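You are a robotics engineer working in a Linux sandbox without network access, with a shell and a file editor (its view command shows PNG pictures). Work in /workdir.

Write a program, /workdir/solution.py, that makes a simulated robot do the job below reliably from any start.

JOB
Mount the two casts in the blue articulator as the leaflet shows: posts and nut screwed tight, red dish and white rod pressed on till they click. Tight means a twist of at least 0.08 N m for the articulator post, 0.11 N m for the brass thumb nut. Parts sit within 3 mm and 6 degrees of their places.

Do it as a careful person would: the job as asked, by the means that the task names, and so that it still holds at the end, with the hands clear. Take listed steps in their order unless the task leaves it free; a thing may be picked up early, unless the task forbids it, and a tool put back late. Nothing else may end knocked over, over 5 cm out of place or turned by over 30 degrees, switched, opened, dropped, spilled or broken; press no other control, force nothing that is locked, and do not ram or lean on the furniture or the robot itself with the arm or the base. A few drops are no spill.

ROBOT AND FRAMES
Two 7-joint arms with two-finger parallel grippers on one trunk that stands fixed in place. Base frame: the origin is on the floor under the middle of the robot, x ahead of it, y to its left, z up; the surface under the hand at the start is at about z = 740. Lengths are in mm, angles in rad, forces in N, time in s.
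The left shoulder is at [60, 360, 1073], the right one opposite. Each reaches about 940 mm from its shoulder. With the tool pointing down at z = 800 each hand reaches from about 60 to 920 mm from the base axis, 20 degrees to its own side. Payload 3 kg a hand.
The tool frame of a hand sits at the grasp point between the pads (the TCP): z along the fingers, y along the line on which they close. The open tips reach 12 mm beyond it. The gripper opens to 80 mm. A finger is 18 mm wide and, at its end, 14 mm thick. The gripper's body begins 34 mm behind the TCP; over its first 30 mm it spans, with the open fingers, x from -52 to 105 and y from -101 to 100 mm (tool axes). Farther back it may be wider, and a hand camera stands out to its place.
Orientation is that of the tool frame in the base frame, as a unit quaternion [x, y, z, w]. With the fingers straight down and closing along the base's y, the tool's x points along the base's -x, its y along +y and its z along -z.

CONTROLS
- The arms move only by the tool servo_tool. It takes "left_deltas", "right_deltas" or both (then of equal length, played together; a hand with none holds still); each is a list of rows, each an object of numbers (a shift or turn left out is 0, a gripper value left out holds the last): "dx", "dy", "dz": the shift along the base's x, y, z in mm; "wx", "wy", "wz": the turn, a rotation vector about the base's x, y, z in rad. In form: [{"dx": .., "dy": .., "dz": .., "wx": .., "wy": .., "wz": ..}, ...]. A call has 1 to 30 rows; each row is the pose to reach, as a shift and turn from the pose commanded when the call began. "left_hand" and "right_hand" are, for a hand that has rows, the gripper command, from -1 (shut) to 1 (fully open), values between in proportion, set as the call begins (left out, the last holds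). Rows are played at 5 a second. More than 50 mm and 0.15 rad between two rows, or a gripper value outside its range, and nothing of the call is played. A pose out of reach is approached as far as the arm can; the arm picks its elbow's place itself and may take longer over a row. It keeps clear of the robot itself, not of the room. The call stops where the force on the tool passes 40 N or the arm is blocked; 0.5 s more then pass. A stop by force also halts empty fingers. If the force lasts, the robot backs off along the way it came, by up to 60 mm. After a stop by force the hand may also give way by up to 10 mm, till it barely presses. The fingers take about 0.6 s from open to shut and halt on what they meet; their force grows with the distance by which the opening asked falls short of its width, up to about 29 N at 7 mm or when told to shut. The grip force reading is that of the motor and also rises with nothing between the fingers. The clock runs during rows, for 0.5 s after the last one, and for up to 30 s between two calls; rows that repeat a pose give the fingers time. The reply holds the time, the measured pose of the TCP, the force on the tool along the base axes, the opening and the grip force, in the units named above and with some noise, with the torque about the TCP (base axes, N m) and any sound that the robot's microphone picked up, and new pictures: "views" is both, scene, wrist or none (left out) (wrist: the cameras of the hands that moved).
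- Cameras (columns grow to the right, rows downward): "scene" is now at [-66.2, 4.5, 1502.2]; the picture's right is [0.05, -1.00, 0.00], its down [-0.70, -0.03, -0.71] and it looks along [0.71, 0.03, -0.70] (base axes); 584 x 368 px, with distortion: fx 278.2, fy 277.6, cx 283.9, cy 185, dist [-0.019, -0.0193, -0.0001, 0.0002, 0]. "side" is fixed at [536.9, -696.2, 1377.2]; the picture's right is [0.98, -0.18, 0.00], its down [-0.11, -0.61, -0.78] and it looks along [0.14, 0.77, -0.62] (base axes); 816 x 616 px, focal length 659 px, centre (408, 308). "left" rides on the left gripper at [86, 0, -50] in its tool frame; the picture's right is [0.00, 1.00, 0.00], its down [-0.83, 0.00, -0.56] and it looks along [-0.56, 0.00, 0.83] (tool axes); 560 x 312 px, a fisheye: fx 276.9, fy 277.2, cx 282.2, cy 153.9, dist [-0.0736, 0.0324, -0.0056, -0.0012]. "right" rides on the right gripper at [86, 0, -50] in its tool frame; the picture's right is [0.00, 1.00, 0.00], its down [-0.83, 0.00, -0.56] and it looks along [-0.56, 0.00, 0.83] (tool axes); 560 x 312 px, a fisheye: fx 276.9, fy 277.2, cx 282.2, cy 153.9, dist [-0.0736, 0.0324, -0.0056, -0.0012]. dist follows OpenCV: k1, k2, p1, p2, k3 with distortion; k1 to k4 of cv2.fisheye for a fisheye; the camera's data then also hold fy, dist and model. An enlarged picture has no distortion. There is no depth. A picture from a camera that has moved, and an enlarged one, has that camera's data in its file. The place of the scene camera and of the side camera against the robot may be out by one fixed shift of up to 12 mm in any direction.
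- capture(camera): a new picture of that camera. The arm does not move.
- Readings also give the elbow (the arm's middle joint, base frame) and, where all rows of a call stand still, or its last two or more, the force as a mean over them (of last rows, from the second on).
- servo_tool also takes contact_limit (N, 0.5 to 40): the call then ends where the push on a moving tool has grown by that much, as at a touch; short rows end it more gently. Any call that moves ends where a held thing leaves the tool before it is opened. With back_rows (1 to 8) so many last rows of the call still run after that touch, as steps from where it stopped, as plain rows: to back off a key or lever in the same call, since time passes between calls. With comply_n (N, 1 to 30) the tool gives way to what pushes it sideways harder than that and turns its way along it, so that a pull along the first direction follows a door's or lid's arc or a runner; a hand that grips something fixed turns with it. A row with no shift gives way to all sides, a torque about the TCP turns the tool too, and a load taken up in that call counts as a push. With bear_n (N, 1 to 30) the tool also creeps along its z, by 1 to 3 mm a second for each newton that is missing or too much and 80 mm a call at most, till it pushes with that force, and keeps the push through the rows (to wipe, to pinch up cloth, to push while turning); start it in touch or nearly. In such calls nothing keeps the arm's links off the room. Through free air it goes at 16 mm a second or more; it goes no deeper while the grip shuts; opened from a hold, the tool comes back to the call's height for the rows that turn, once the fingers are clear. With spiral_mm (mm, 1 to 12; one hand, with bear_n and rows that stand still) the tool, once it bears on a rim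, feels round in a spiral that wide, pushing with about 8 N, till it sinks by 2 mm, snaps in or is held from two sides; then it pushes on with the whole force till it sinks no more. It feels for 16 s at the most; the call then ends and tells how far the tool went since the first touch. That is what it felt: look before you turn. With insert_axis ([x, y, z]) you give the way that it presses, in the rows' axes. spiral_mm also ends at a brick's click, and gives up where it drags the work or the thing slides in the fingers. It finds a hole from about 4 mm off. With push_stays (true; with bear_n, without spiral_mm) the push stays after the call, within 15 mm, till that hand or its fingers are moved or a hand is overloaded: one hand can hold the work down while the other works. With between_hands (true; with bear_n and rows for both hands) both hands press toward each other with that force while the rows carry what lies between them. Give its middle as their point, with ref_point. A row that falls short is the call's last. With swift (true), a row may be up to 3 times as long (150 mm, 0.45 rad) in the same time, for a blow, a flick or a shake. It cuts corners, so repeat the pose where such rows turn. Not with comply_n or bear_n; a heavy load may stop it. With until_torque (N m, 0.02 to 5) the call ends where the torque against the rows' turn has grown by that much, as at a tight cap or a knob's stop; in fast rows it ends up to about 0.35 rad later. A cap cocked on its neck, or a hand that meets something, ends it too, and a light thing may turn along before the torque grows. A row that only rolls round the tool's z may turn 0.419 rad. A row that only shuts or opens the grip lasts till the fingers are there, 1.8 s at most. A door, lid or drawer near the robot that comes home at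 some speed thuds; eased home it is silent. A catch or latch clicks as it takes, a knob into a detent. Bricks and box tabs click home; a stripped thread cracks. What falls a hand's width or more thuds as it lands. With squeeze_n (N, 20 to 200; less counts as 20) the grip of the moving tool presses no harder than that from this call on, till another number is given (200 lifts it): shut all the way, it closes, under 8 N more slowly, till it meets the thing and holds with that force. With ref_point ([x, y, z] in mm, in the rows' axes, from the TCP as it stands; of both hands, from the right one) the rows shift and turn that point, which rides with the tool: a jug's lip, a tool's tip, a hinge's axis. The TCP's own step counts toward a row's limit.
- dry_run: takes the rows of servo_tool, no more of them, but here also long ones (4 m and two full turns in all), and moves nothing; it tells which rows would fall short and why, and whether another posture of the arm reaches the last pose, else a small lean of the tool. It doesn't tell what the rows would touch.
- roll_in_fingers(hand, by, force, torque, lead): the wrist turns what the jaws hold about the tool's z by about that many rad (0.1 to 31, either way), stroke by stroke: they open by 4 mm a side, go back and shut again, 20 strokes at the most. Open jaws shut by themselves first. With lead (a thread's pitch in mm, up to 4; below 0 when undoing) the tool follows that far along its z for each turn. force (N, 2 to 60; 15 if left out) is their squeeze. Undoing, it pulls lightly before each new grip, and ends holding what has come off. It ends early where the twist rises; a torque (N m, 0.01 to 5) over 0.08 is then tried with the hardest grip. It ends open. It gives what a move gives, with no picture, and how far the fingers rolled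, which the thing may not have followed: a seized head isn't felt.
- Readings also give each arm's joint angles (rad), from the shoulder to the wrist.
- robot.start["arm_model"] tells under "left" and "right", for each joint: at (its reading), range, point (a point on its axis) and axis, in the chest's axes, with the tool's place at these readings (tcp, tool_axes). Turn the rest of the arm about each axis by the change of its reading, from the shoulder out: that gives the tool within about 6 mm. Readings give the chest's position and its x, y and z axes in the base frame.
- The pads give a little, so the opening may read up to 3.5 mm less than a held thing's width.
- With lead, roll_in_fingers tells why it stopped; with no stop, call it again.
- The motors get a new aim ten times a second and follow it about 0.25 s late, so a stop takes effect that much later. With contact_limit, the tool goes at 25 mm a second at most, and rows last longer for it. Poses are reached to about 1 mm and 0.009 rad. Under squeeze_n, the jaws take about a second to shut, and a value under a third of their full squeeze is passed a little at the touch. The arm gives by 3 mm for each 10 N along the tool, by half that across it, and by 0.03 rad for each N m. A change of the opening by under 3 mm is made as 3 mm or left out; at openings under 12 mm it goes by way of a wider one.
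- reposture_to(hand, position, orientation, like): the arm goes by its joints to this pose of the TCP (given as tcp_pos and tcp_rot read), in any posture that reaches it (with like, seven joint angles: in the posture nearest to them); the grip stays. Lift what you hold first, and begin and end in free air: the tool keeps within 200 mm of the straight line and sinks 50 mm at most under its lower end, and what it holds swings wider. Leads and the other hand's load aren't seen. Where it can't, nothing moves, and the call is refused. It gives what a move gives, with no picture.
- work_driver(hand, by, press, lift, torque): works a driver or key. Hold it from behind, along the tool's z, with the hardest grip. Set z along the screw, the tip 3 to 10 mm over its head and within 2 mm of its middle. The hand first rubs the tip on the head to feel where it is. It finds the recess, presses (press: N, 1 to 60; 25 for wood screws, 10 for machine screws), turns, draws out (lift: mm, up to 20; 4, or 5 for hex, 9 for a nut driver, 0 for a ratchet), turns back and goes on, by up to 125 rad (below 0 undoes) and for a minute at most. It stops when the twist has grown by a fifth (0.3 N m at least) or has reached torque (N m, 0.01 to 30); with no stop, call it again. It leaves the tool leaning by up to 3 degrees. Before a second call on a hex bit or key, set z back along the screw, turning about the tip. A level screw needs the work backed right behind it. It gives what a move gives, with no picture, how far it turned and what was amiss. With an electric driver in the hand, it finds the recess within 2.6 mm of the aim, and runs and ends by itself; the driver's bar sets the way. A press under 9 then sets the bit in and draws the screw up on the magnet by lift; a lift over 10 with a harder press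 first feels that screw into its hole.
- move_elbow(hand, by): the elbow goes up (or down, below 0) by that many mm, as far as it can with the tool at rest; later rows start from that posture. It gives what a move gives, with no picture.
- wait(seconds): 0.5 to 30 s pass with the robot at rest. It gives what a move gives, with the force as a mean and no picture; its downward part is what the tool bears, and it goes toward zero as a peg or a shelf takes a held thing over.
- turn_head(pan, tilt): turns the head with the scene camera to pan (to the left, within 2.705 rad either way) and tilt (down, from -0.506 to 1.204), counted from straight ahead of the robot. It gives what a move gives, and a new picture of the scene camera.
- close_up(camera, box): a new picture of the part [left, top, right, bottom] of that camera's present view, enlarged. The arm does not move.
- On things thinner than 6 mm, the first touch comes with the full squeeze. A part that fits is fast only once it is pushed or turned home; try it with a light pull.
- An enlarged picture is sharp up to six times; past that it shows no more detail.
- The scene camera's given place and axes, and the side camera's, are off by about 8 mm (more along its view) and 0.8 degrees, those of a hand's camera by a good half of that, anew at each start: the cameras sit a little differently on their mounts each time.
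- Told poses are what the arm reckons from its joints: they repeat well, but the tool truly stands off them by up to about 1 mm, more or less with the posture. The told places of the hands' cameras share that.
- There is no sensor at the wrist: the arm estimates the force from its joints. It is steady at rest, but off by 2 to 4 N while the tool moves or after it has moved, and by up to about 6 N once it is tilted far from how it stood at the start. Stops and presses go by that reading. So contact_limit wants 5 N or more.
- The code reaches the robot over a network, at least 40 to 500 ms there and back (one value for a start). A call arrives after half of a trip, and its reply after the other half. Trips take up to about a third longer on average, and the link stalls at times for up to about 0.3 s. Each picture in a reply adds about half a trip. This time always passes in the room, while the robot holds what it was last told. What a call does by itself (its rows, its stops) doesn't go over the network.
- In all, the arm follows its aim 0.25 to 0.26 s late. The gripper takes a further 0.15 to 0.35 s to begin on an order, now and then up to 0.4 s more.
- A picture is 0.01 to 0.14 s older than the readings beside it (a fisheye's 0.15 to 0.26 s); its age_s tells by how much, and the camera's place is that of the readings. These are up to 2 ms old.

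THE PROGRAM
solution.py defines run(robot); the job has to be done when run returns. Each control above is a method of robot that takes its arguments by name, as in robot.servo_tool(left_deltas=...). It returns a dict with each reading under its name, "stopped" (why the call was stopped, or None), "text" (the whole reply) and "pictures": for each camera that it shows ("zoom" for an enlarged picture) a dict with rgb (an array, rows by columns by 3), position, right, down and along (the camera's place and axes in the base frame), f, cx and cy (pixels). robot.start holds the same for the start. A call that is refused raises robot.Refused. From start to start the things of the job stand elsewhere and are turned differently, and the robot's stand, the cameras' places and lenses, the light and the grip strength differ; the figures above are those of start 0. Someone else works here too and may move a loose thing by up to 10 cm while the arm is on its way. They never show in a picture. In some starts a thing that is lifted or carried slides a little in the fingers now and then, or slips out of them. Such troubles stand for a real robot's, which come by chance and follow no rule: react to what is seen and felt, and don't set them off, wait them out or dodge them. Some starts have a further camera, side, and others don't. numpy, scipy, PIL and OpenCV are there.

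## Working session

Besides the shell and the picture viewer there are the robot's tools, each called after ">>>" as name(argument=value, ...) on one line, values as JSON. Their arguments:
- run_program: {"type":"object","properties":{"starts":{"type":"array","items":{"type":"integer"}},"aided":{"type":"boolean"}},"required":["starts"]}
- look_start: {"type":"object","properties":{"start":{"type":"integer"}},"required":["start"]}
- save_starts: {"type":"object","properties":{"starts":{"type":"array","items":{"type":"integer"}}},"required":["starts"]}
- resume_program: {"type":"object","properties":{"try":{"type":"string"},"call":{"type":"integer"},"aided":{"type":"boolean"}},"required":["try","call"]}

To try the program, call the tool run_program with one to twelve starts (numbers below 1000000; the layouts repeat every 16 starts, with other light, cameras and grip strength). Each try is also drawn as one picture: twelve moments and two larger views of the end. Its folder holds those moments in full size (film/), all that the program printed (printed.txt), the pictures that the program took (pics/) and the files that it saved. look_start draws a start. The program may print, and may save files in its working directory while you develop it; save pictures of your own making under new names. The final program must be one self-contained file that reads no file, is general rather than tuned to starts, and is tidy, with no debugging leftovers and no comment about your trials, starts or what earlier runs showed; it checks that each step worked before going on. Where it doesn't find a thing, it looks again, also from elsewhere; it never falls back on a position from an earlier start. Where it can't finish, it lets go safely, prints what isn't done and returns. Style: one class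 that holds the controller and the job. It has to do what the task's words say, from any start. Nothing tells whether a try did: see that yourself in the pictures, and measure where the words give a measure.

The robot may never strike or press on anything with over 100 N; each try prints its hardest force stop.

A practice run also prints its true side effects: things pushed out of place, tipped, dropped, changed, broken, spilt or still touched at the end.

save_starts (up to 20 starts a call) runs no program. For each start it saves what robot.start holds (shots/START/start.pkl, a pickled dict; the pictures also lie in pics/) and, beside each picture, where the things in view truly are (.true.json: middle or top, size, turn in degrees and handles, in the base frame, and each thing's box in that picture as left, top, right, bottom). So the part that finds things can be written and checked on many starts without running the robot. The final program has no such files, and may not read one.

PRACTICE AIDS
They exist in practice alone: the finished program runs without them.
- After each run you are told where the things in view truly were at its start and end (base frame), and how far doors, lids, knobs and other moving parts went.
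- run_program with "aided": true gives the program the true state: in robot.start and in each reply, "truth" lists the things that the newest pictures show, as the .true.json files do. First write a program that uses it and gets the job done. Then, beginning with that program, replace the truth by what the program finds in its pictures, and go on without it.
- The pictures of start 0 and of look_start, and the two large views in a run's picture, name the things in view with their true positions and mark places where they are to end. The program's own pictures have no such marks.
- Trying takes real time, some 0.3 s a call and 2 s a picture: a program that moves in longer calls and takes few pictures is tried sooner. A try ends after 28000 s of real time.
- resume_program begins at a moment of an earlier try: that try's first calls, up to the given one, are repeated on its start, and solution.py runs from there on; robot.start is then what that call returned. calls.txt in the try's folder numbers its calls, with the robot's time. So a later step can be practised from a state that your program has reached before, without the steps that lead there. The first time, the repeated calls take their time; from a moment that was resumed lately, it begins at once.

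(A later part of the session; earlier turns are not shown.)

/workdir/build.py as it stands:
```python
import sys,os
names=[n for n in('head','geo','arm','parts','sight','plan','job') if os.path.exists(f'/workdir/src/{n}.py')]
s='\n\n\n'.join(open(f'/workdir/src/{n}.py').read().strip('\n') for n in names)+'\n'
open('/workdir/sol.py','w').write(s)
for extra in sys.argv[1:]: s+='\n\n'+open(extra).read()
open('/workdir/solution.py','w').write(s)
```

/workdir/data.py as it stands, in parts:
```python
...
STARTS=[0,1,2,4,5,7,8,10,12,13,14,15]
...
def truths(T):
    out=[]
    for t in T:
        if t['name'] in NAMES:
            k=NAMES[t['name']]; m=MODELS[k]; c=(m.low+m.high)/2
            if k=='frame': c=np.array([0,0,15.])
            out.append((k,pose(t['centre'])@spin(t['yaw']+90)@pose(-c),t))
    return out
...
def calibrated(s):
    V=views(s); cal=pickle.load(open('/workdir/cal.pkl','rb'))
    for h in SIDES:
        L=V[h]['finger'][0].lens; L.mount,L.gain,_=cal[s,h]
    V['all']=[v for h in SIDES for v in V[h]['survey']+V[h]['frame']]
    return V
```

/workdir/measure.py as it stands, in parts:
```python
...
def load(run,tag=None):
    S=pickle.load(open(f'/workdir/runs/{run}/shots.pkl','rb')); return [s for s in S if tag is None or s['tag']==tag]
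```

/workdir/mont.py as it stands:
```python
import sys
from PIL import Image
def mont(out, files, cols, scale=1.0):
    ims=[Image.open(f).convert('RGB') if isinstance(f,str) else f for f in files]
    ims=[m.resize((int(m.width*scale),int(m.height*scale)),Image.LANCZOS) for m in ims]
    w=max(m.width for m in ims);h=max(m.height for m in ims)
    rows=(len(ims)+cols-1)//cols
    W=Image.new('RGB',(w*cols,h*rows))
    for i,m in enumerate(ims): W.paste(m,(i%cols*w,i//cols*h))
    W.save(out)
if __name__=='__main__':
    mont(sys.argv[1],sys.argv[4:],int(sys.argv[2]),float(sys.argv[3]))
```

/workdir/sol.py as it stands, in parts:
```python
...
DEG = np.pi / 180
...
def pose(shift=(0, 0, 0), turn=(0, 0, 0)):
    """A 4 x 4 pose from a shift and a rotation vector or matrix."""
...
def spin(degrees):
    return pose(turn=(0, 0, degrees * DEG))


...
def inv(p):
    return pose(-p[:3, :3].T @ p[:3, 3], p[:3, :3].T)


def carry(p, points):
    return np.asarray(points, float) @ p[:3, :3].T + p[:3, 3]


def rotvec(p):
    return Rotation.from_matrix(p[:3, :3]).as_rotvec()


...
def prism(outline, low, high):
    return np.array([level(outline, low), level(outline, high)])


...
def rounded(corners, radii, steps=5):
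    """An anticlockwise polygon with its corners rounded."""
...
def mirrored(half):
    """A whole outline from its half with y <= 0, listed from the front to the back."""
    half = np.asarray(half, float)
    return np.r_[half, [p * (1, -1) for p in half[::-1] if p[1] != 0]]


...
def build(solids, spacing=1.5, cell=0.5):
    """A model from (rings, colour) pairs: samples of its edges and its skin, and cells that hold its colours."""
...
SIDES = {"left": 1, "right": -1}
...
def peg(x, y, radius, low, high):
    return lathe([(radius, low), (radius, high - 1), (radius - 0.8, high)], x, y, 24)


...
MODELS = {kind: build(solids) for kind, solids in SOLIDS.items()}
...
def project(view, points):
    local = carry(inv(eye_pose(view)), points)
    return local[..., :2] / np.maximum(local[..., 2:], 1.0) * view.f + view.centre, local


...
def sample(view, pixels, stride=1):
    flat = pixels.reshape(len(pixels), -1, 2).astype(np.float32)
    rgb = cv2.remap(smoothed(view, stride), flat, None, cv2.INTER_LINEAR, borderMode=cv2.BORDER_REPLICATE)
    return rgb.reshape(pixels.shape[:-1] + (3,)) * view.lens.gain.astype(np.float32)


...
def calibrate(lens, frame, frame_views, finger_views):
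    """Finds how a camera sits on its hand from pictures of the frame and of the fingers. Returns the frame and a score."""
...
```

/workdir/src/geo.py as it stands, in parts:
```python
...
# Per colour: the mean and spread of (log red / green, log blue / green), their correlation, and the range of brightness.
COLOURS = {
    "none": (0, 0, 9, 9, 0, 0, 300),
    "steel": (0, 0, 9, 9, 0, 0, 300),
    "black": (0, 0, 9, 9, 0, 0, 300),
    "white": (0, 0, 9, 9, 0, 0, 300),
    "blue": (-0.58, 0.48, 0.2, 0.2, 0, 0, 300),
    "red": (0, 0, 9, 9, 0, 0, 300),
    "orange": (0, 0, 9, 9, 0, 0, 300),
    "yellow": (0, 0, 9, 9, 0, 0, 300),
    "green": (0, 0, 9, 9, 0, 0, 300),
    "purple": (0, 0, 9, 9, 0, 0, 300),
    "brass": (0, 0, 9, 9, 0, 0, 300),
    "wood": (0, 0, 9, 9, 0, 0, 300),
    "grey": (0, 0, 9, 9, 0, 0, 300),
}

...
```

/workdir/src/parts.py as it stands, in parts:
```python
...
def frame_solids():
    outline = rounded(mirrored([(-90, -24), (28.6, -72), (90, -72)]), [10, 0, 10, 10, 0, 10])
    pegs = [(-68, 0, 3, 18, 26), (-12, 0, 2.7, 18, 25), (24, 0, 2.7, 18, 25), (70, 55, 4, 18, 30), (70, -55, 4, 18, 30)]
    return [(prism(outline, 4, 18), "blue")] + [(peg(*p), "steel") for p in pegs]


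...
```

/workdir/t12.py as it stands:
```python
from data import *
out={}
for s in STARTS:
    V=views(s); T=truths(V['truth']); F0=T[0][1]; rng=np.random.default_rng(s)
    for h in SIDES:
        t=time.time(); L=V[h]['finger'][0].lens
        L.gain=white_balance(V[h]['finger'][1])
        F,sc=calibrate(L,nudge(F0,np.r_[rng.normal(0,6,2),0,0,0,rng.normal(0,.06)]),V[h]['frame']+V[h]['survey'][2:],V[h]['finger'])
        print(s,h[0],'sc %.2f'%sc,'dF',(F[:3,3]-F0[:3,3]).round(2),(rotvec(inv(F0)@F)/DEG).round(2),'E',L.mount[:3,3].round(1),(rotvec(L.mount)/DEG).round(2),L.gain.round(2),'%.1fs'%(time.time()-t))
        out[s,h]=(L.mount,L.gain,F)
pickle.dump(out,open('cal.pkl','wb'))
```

View /workdir/pics/a.png

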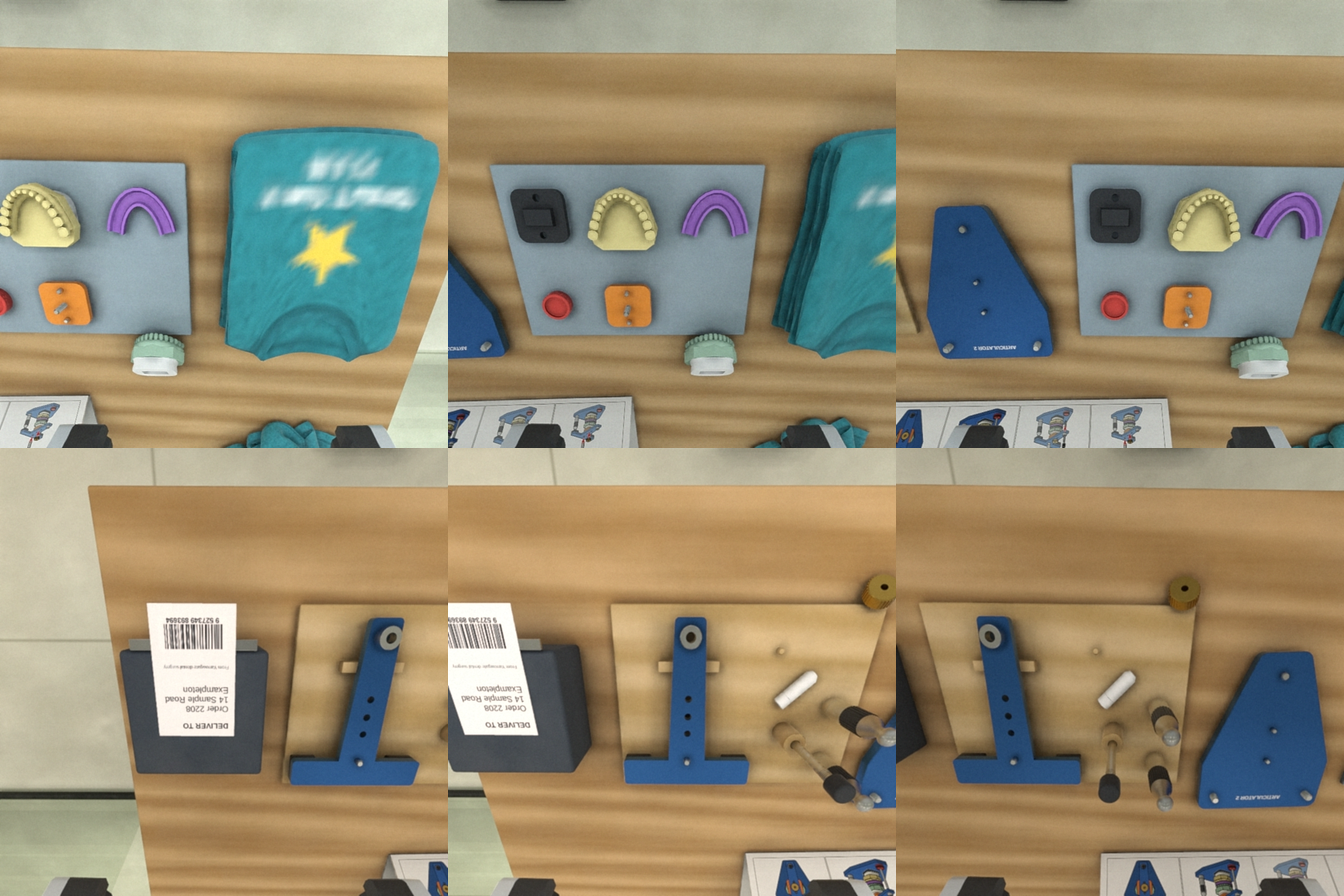

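```bash
cd /workdir && cat > t14.py <<'E'
from data import *
import sol
Vs={s:calibrated(s) for s in STARTS[:8]}
cal=pickle.load(open('cal.pkl','rb'))
def solids(p):
    outline = rounded(mirrored([(-p['f'], -p['n']), (p['k'], -p['w']), (p['b'], -p['w'])]), [p['r'], p['r2'], p['r'], p['r'], p['r2'], p['r']])
    pegs = [(-68, 0, p['pr'], 18, p['ph']), (-12, 0, p['qr'], 18, p['qh']), (24, 0, p['qr'], 18, p['qh']), (70, 55, p['sr'], 18, p['sh']), (70, -55, p['sr'], 18, p['sh'])]
    return [(prism(outline, p['lo'], p['hi']), "blue")] + [(peg(*q), "steel") for q in pegs]
def ev(p):
    sol.MODELS['frame']=build(solids(p),cell=1.0); R=[]
    for s,V in Vs.items():
        for h in SIDES:
            L=V[h]['finger'][0].lens; L.mount=cal[s,h][0]
            F,sc=calibrate(L,cal[s,h][2],V[h]['frame']+V[h]['survey'][2:],V[h]['finger'])
            R.append(np.r_[sc,F[:3,3]-truths(V['truth'])[0][1][:3,3],rotvec(F)[:2]/DEG])
    return np.mean(R,0)
p=dict(f=90,n=24,k=28.6,w=72,b=90,r=10,r2=0,lo=4,hi=18,pr=3,ph=26,qr=2.7,qh=25,sr=4,sh=30)
print(ev(p).round(3))
for k,ds in dict(lo=(-1,1,2),hi=(-1,-.5),ph=(-1,1),qh=(-1,1),sh=(-1,1),w=(-.4,.4),f=(-.5,.5),b=(-.5,.5),n=(-.5,.5),k=(-1.5,1.5),r2=(10,),r=(-2,2)).items():
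    for d in ds:
        q=dict(p); q[k]+=d; print(k,q[k],ev(q).round(3),flush=True)
E
time python t14.py
```

```text
[ 0.566  0.466  0.212 -0.494  0.002  0.144]
lo 3 [ 0.56   0.478  0.217 -0.507 -0.002  0.158]
lo 5 [ 0.567  0.445  0.211 -0.562  0.003  0.098]
lo 6 [ 0.565  0.451  0.216 -0.591  0.005  0.098]
hi 17 [0.573 0.436 0.21  0.366 0.005 0.085]
hi 17.5 [ 0.572  0.448  0.212 -0.051  0.005  0.111]
ph 25 [ 0.567  0.466  0.213 -0.464  0.001  0.17 ]
ph 27 [ 0.563  0.477  0.212 -0.503  0.002  0.147]
qh 24 [ 0.561  0.472  0.209 -0.496  0.002  0.152]
qh 26 [ 0.567  0.454  0.214 -0.524  0.002  0.122]
sh 29 [ 0.557  0.469  0.21  -0.507 -0.001  0.15 ]
sh 31 [ 0.571  0.454  0.213 -0.527  0.001  0.154]
w 71.6 [ 0.557  0.317  0.216 -0.201 -0.011  0.082]
w 72.4 [ 0.544  0.601  0.211 -0.777  0.007  0.197]
f 89.5 [ 0.575  0.277  0.217 -0.188  0.     0.13 ]
f 90.5 [ 0.558  0.644  0.22  -0.762  0.001  0.174]
b 89.5 [ 0.569  0.645  0.214 -0.134 -0.001  0.042]
b 90.5 [ 0.551  0.261  0.234 -0.693  0.004  0.228]
n 23.5 [ 0.558  0.284  0.214 -0.224 -0.012  0.134]
n 24.5 [ 0.548  0.652  0.212 -0.808  0.008  0.145]
k 27.1 [ 0.564  0.619  0.218 -0.748  0.02   0.165]
k 30.1 [ 0.56   0.303  0.226 -0.276 -0.013  0.119]
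r2 10 [ 0.564  0.468  0.211 -0.492  0.002  0.145]
r 8 [ 0.552  0.506  0.206 -0.605 -0.     0.184]
r 12 [ 0.551  0.448  0.208 -0.409  0.005  0.106]
real	1m56.362s
user	1m56.688s
sys	0m0.604s
```

```bash
cd /workdir && python - <<'E'
import re
s=open('src/geo.py').read()
a=s.index('COLOURS = {'); b=s.index('}',a)+1
s=s[:a]+'''COLOURS = {
    "none": (0, 0, 9, 9, 0, 0, 300),
    "steel": (0, 0, 9, 9, 0, 0, 300),
    "black": (0.03, -0.04, 0.075, 0.1, -0.7, 0, 85),
    "white": (0.03, -0.03, 0.035, 0.05, -0.6, 130, 300),
    "blue": (-0.44, 0.37, 0.17, 0.14, -0.9, 0, 300),
    "red": (0.85, -0.04, 0.17, 0.08, 0, 0, 300),
    "orange": (0.44, -0.69, 0.055, 0.1, -0.5, 90, 300),
    "yellow": (0.07, -0.35, 0.025, 0.06, -0.3, 70, 300),
    "green": (-0.15, -0.09, 0.04, 0.035, 0, 60, 300),
    "purple": (0.33, 0.54, 0.09, 0.12, 0.3, 0, 300),
    "brass": (0.24, -0.73, 0.08, 0.13, -0.75, 30, 170),
    "wood": (0.19, -0.31, 0.045, 0.07, -0.8, 50, 300),
    "grey": (-0.07, 0.05, 0.04, 0.04, -0.6, 60, 220),
}'''+s[b:]
open('src/geo.py','w').write(s)
s=open('src/parts.py').read()
s=s.replace("[(-90, -24), (28.6, -72), (90, -72)]","[(-89.6, -24), (28.6, -72), (89.6, -72)]").replace("(-12, 0, 2.7, 18, 25), (24, 0, 2.7, 18, 25), (70, 55, 4, 18, 30), (70, -55, 4, 18, 30)]","(-12, 0, 2.7, 18, 25.5), (24, 0, 2.7, 18, 25.5)]\n    pegs += [(70, y, 4, 18, 30.5) for y in (-55, 55)]").replace('prism(outline, 4, 18), "blue"','prism(outline, 4.5, 17.6), "blue"')
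open('src/parts.py','w').write(s)
E
python build.py && python t12.py | head -8 && python t13.py
```

```text
0 l sc 0.59 dF [ 0.56 -0.54  0.36] [-0.   -0.01 -0.11] E [-4.1  2.9  1.7] [-0.22 -0.11  0.14] [1.06 1.   1.02] 0.3s
0 r sc 0.53 dF [ 1.   -0.17  0.68] [ 0.14 -0.26 -0.65] E [-0.8  4.2 -9.3] [-0.04 -0.22  0.34] [1.07 1.   0.99] 0.3s
1 l sc 0.55 dF [0.47 1.02 0.33] [0.13 0.03 0.03] E [-1.4  1.4 -5. ] [ 0.39  0.11 -0.04] [1.06 1.   0.97] 0.3s
1 r sc 0.51 dF [ 0.31  0.47 -0.6 ] [ 0.19 -0.04 -0.16] E [4.7 0.5 2.2] [0.53 0.02 0.54] [1.05 1.   0.99] 0.3s
2 l sc 0.51 dF [0.42 0.43 0.19] [ 0.11 -0.1  -0.  ] E [ 1.1 -0.5 -5.1] [-0.29  0.36 -0.14] [1.   1.   1.05] 0.3s
2 r sc 0.52 dF [0.06 0.92 0.03] [0.1  0.01 0.01] E [ -1.5   2.8 -11.4] [0.09 0.18 0.18] [1.03 1.   1.05] 0.3s
4 l sc 0.51 dF [ 0.61  0.95 -0.06] [ 0.13 -0.13 -0.29] E [ -3.    5.6 -11.8] [ 0.04  0.07 -0.15] [0.96 1.   1.07] 0.3s
4 r sc 0.54 dF [-0.07  0.43  0.21] [-0.02  0.01 -0.33] E [ 1.7 -1.1  8.3] [ 0.77 -0.26 -0.71] [0.97 1.   1.11] 0.3s
frame         [0.38 0.15 0.26 0.5 ] [0.32 0.66 0.43 0.03]
black plate   [0.62 0.14 1.31 0.59] [0.63 0.7  0.5  0.05]
lower cast    [1.01 0.18 1.27 0.37] [0.58 0.63 0.35 0.03]
bite record   [0.62 0.32 0.77 0.61] [0.64 0.64 0.45 0.04]
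upper cast    [1.1  0.28 1.5  0.51] [0.83 0.63 0.32 0.04]
orange plate  [0.62 0.12 0.62 0.47] [0.57 0.7  0.47 0.04]
bow           [0.64 0.18 0.66 0.56] [0.56 0.76 0.5  0.05]
guide pin     [ 0.17 -0.14 -0.05  0.4 ] [0.62 1.04 0.8  0.03]
post          [ 0.21 -0.08  1.76  0.43] [0.41 0.78 0.62 0.03]
dish          [0.27 0.42 0.64 0.43] [0.54 0.79 1.28 0.05]
nut           [0.24 0.43 0.94 0.42] [0.31 0.57 0.6  0.03]
rod           [ 0.59 -0.53  1.09  0.54] [0.27 1.13 0.15 0.01]
('black', 'black plate')   12074 a [-0.06 -0.03 -0.01] b [0.03 0.05 0.08] v [28. 58. 74.] r 0.11
('black', 'bow')           395 a [-0.05  0.05  0.14] b [-0.25 -0.11  0.01] v [32. 46. 66.] r -0.87
('black', 'guide pin')     1032 a [-0.04  0.01  0.08] b [-0.09  0.01  0.07] v [35. 54. 77.] r -0.85
('black', 'post')          6593 a [0.01 0.06 0.13] b [-0.2  -0.06  0.03] v [ 32.  44. 100.] r -0.82
('blue', 'bow')            18868 a [-0.57 -0.54 -0.16] b [0.13 0.44 0.5 ] v [ 56. 128. 161.] r -0.94
('blue', 'frame')          183975 a [-0.57 -0.54 -0.19] b [0.17 0.45 0.5 ] v [ 67. 138. 172.] r -0.94
('brass', 'nut')           1500 a [0.17 0.19 0.37] b [-0.94 -0.67 -0.6 ] v [ 49. 124. 149.] r -0.78
('green', 'upper cast')    1686 a [-0.19 -0.16 -0.09] b [-0.12 -0.09 -0.05] v [105. 149. 190.] r 0.70
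('greyboard', '')          3181 a [-0.1  -0.08  0.07] b [-0.31  0.06  0.08] v [ 59. 166. 249.] r -0.93
('orange', 'orange plate') 8156 a [0.38 0.45 0.47] b [-0.77 -0.71 -0.54] v [145. 227. 260.] r -0.68
('purple', 'bite record')  5185 a [0.3  0.35 0.4 ] b [0.5  0.57 0.65] v [103. 179. 222.] r 0.90
('red', 'dish')            6410 a [0.64 0.9  1.02] b [-0.08 -0.04  0.01] v [ 91. 176. 232.] r -0.57
('steel', 'bow')           661 a [-0.29 -0.02  0.07] b [-0.17 -0.02  0.33] v [ 42. 111. 180.] r -0.94
('steel', 'frame')         1903 a [-0.24 -0.03 -0.  ] b [-0.03  0.01  0.3 ] v [ 85. 135. 193.] r -0.95
('steel', 'guide pin')     1931 a [0.09 0.16 0.2 ] b [-0.38 -0.32 -0.1 ] v [ 89. 138. 180.] r -0.91
('steel', 'orange plate')  273 a [-0.01  0.03  0.35] b [-0.4  -0.03  0.01] v [115. 143. 198.] r -0.97
('steel', 'post')          12480 a [-0.01  0.14  0.18] b [-0.33 -0.26  0.01] v [ 86. 136. 175.] r -0.86
('table', '')              8426 a [0.17 0.2  0.23] b [-0.38 -0.31 -0.26] v [146. 184. 226.] r -0.90
('white', 'lower cast')    64 a [-0.02 -0.    0.03] b [-0.12 -0.01  0.02] v [113. 141. 172.] r -0.86
('white', 'rod')           297 a [-0.01  0.03  0.07] b [-0.09 -0.04  0.02] v [135. 189. 261.] r -0.83
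('white', 'upper cast')    4719 a [-0.03  0.    0.04] b [-0.02  0.01  0.04] v [148. 232. 271.] r -0.55
('woodboard', '')          2458 a [-0.54  0.14  0.19] b [-0.35 -0.27  0.43] v [104. 194. 229.] r -0.98
('yellow', 'lower cast')   7495 a [0.05 0.07 0.09] b [-0.41 -0.34 -0.3 ] v [127. 194. 254.] r -0.66
```

```bash
cd /workdir && python - <<'E'
from data import *
import json,glob
for s in range(16):
    T={}
    for f in glob.glob(f'shots/{s}/pics/*.true.json'):
        J=json.load(open(f)); J=J if isinstance(J,list) else J.get('things',J)
        for t in J: T[t['name']]=t
    f=T['blue articulator frame']; F=pose(f['centre'])@spin(f['yaw']+90)
    o=''
    for n,t in T.items():
        if 'board' in n or 'guide pin' in n or 'tray' in n or 'mat' in n: o+=f" | {n[:8]} {carry(inv(F),t['centre']).round()[:2]} {t['size']} {t['yaw']-f['yaw']}"
    print(s,f['centre'][:2],f['yaw']+90,o)
print(list(T))
E
```

```text
0 [750.0, 30.0] 0.0  | guide pi [  -1. -182.] [16.0, 16.0, 141.0] 1.0 | wooden p [ -28. -233.] [260.0, 190.0, 50.0] 1.0
1 [800.0, 130.0] 0.0  | guide pi [ -22. -183.] [16.0, 16.0, 141.0] 0.0 | wooden p [ -50. -235.] [260.0, 190.0, 50.0] 0.0
2 [750.0, -20.0] 0.0  | guide pi [ -22. -183.] [16.0, 16.0, 141.0] 0.0 | grey cas [-50. 235.] [270.0, 190.0, 8.0] 0.0 | wooden p [ -50. -235.] [260.0, 190.0, 50.0] 0.0
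3 [791.0, 69.0] -4.0  | guide pi [  -1. -172.] [16.0, 16.0, 141.0] 4.0 | grey cas [-61. 236.] [270.0, 190.0, 8.0] 5.0 | wooden p [ -25. -226.] [260.0, 190.0, 50.0] 4.0
4 [737.0, -74.0] 2.0  | guide pi [ -13. -180.] [16.0, 16.0, 141.0] -2.0 | grey cas [-29. 240.] [270.0, 190.0, 8.0] -2.0
5 [750.0, -20.0] 0.0  | guide pi [ -22. -183.] [16.0, 16.0, 141.0] 0.0 | grey cas [-50. 235.] [270.0, 190.0, 8.0] 0.0
6 [750.0, 80.0] 0.0  | guide pi [ -24. -173.] [16.0, 16.0, 141.0] -4.0 | wooden p [ -55. -223.] [260.0, 190.0, 50.0] -4.0
7 [785.0, -31.0] -1.0  | guide pi [  -4. -172.] [16.0, 16.0, 141.0] 1.0 | grey cas [-39. 245.] [270.0, 190.0, 8.0] 1.0
8 [733.0, 70.0] 2.0  | guide pi [ -11. -173.] [16.0, 16.0, 141.0] -2.0 | grey cas [-24. 246.] [270.0, 190.0, 8.0] -2.0
9 [750.0, 30.0] 0.0  | guide pi [ -22. -183.] [16.0, 16.0, 141.0] 0.0 | grey cas [-50. 235.] [270.0, 190.0, 8.0] 0.0 | wooden p [ -50. -235.] [260.0, 190.0, 50.0] 0.0
10 [750.0, 80.0] 0.0  | guide pi [ -22. -184.] [16.0, 16.0, 141.0] 0.0 | grey cas [-50. 235.] [270.0, 190.0, 8.0] 0.0
11 [750.0, 130.0] 0.0  | guide pi [ -22. -183.] [16.0, 16.0, 141.0] 0.0 | wooden p [ -50. -235.] [260.0, 190.0, 50.0] 0.0
12 [740.0, 22.0] 4.0  | guide pi [ -24. -174.] [16.0, 16.0, 141.0] -4.0 | wooden p [ -56. -224.] [260.0, 190.0, 50.0] -4.0
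13 [710.0, 21.0] 1.0  | guide pi [  15. -175.] [16.0, 16.0, 141.0] -1.0 | wooden p [ -14. -226.] [260.0, 190.0, 50.0] -1.0
14 [742.0, 27.0] -1.0  | guide pi [ -11. -180.] [16.0, 16.0, 141.0] 1.0 | wooden p [ -38. -233.] [260.0, 190.0, 50.0] 1.0 | grey cas [-46. 237.] [270.0, 190.0, 8.0] 1.0
15 [750.0, 80.0] 0.0  | guide pi [ -22. -183.] [16.0, 16.0, 141.0] 0.0 | grey cas [-66. 230.] [270.0, 190.0, 8.0] 2.0
['blue articulator frame', 'black mounting plate', 'yellow lower cast', 'purple bite record', 'green upper cast', 'orange mounting plate', 'blue articulator bow', 'guide pin', 'articulator post', 'red guide dish', 'brass thumb nut', 'white rest rod', 'address label', 'label feeder', 'grey cast board']
```

```bash
cd /workdir && cat > t15.py <<'E'
from data import *
V=calibrated(0); T=V['truth']; print([(t['name'],t['centre'],t['yaw']) for t in T])
b=[t for t in T if 'wooden' in t['name']][0]; B=pose(np.r_[b['centre'][:2],740])@spin(b['yaw']+90)
def ortho(v,B,z,half=(110,145),res=.4):
    xs=np.arange(-half[0],half[0],res); ys=np.arange(-half[1],half[1],res)
    P=np.stack(np.meshgrid(xs,ys,[z],indexing='ij'),-1)[:,:,0]
    u=project(v,carry(B,P))[0]; im=np.clip(sample(v,u),0,255).astype(np.uint8)
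    for g in range(-100,101,50):
        i=int((g+half[0])/res); im[i,::6]=(255,0,0)
    for g in range(-100,101,50):
        i=int((g+half[1])/res); im[::6,i]=(255,0,0)
    return Image.fromarray(im)
ims=[ortho(V['right']['survey'][1],B,8),ortho(V['right']['survey'][2],B,8)]
V=calibrated(15); T=V['truth']
b=[t for t in T if 'wooden' in t['name']][0]; B=pose(np.r_[b['centre'][:2],740])@spin(b['yaw']+90)
ims+=[ortho(V['right']['survey'][1],B,8),ortho(V['right']['survey'][2],B,8)]
mont('pics/a.png',ims,2,1)
E
python t15.py
```

```text
[('blue articulator frame', [750.0, 30.0, 755.0], -90.0), ('black mounting plate', [671.0, 166.0, 754.0], -87.0), ('yellow lower cast', [668.0, 253.0, 769.0], -87.0), ('purple bite record', [638.0, 355.0, 753.0], 88.0), ('green upper cast', [763.0, 350.0, 769.0], -87.0), ('orange mounting plate', [765.0, 254.0, 765.0], -87.0), ('blue articulator bow', [691.0, -272.0, 765.0], 81.0), ('guide pin', [749.0, -152.0, 819.0], -89.0), ('articulator post', [721.0, -103.0, 800.0], -89.0), ('articulator post', [783.0, -102.0, 800.0], -89.0), ('red guide dish', [769.0, 170.0, 754.0], -87.0), ('brass thumb nut', [661.0, -104.0, 755.0], -89.0), ('white rest rod', [666.0, -141.0, 755.0], -60.0), ('address label', [659.0, -430.0, 815.0], -90.0), ('folded teal t-shirt', [694.0, 532.0, 792.0], -90.0), ('folded teal t-shirt', [695.0, 533.0, 771.0], -89.0)]Traceback (most recent call last):
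  File "/workdir/t15.py", line 3, in <module>
    b=[t for t in T if 'wooden' in t['name']][0]; B=pose(np.r_[b['centre'][:2],740])@spin(b['yaw']+90)
      ~~~~~~~~~~~~~~~~~~~~~~~~~~~~~~~~~~~~~~~^^^
IndexError: list index out of range
```

View /workdir/pics/a.png

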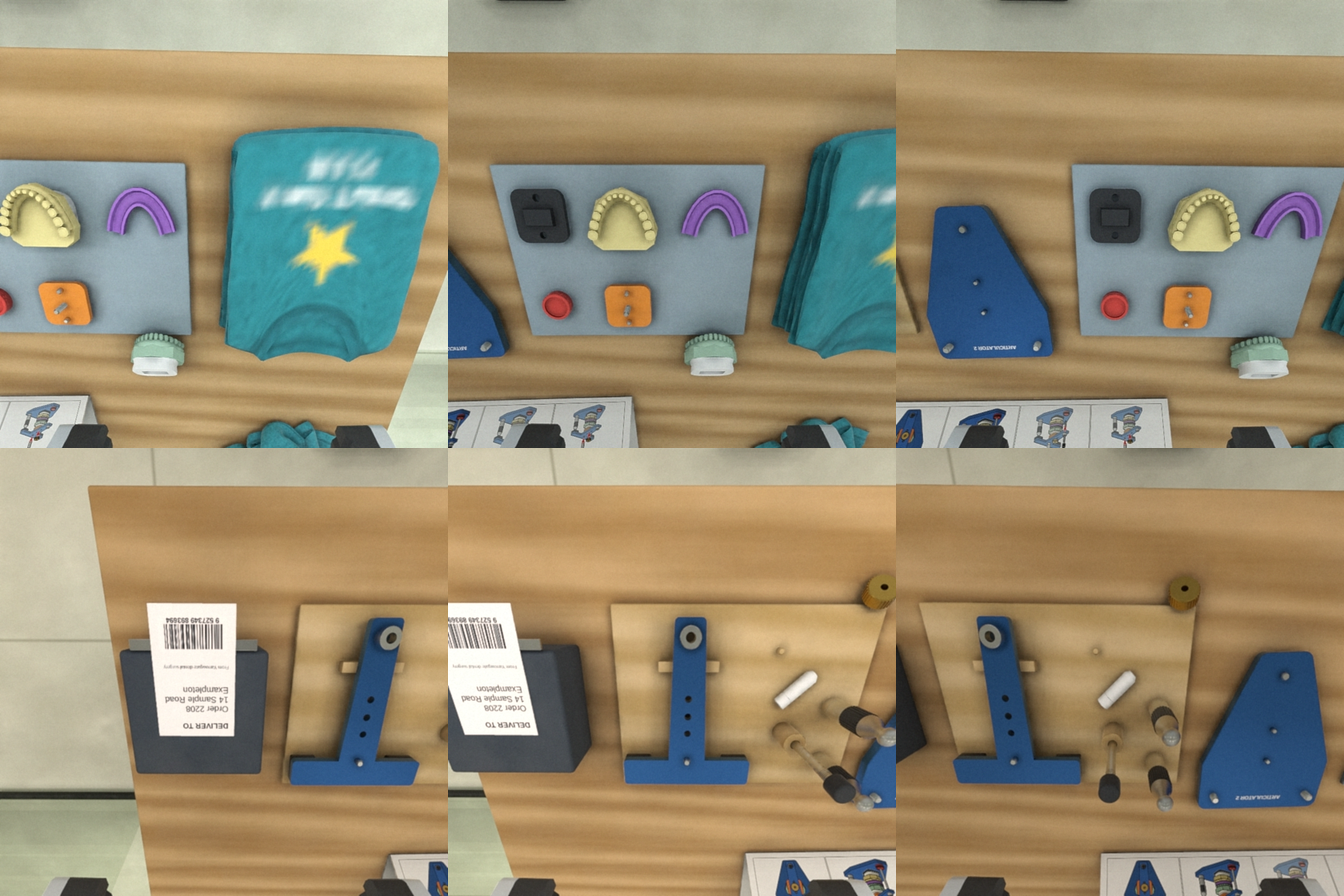

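```bash
cd /workdir && sed -i "s/b=\[t for t in T if 'wooden' in t\['name'\]\]\[0\]; B=pose(np.r_\[b\['centre'\]\[:2\],740\])@spin(b\['yaw'\]+90)/b=[t for t in T if 'guide pin' in t['name']][0]; B=pose(np.r_[b['centre'][:2],740])@spin(b['yaw']+90)@pose((-28,-52,0))/; s/print(\[.*//" t15.py && sed -i 's/,2,1)$/,2,.8)/' t15.py && python t15.py
```

```text
(no output)
```

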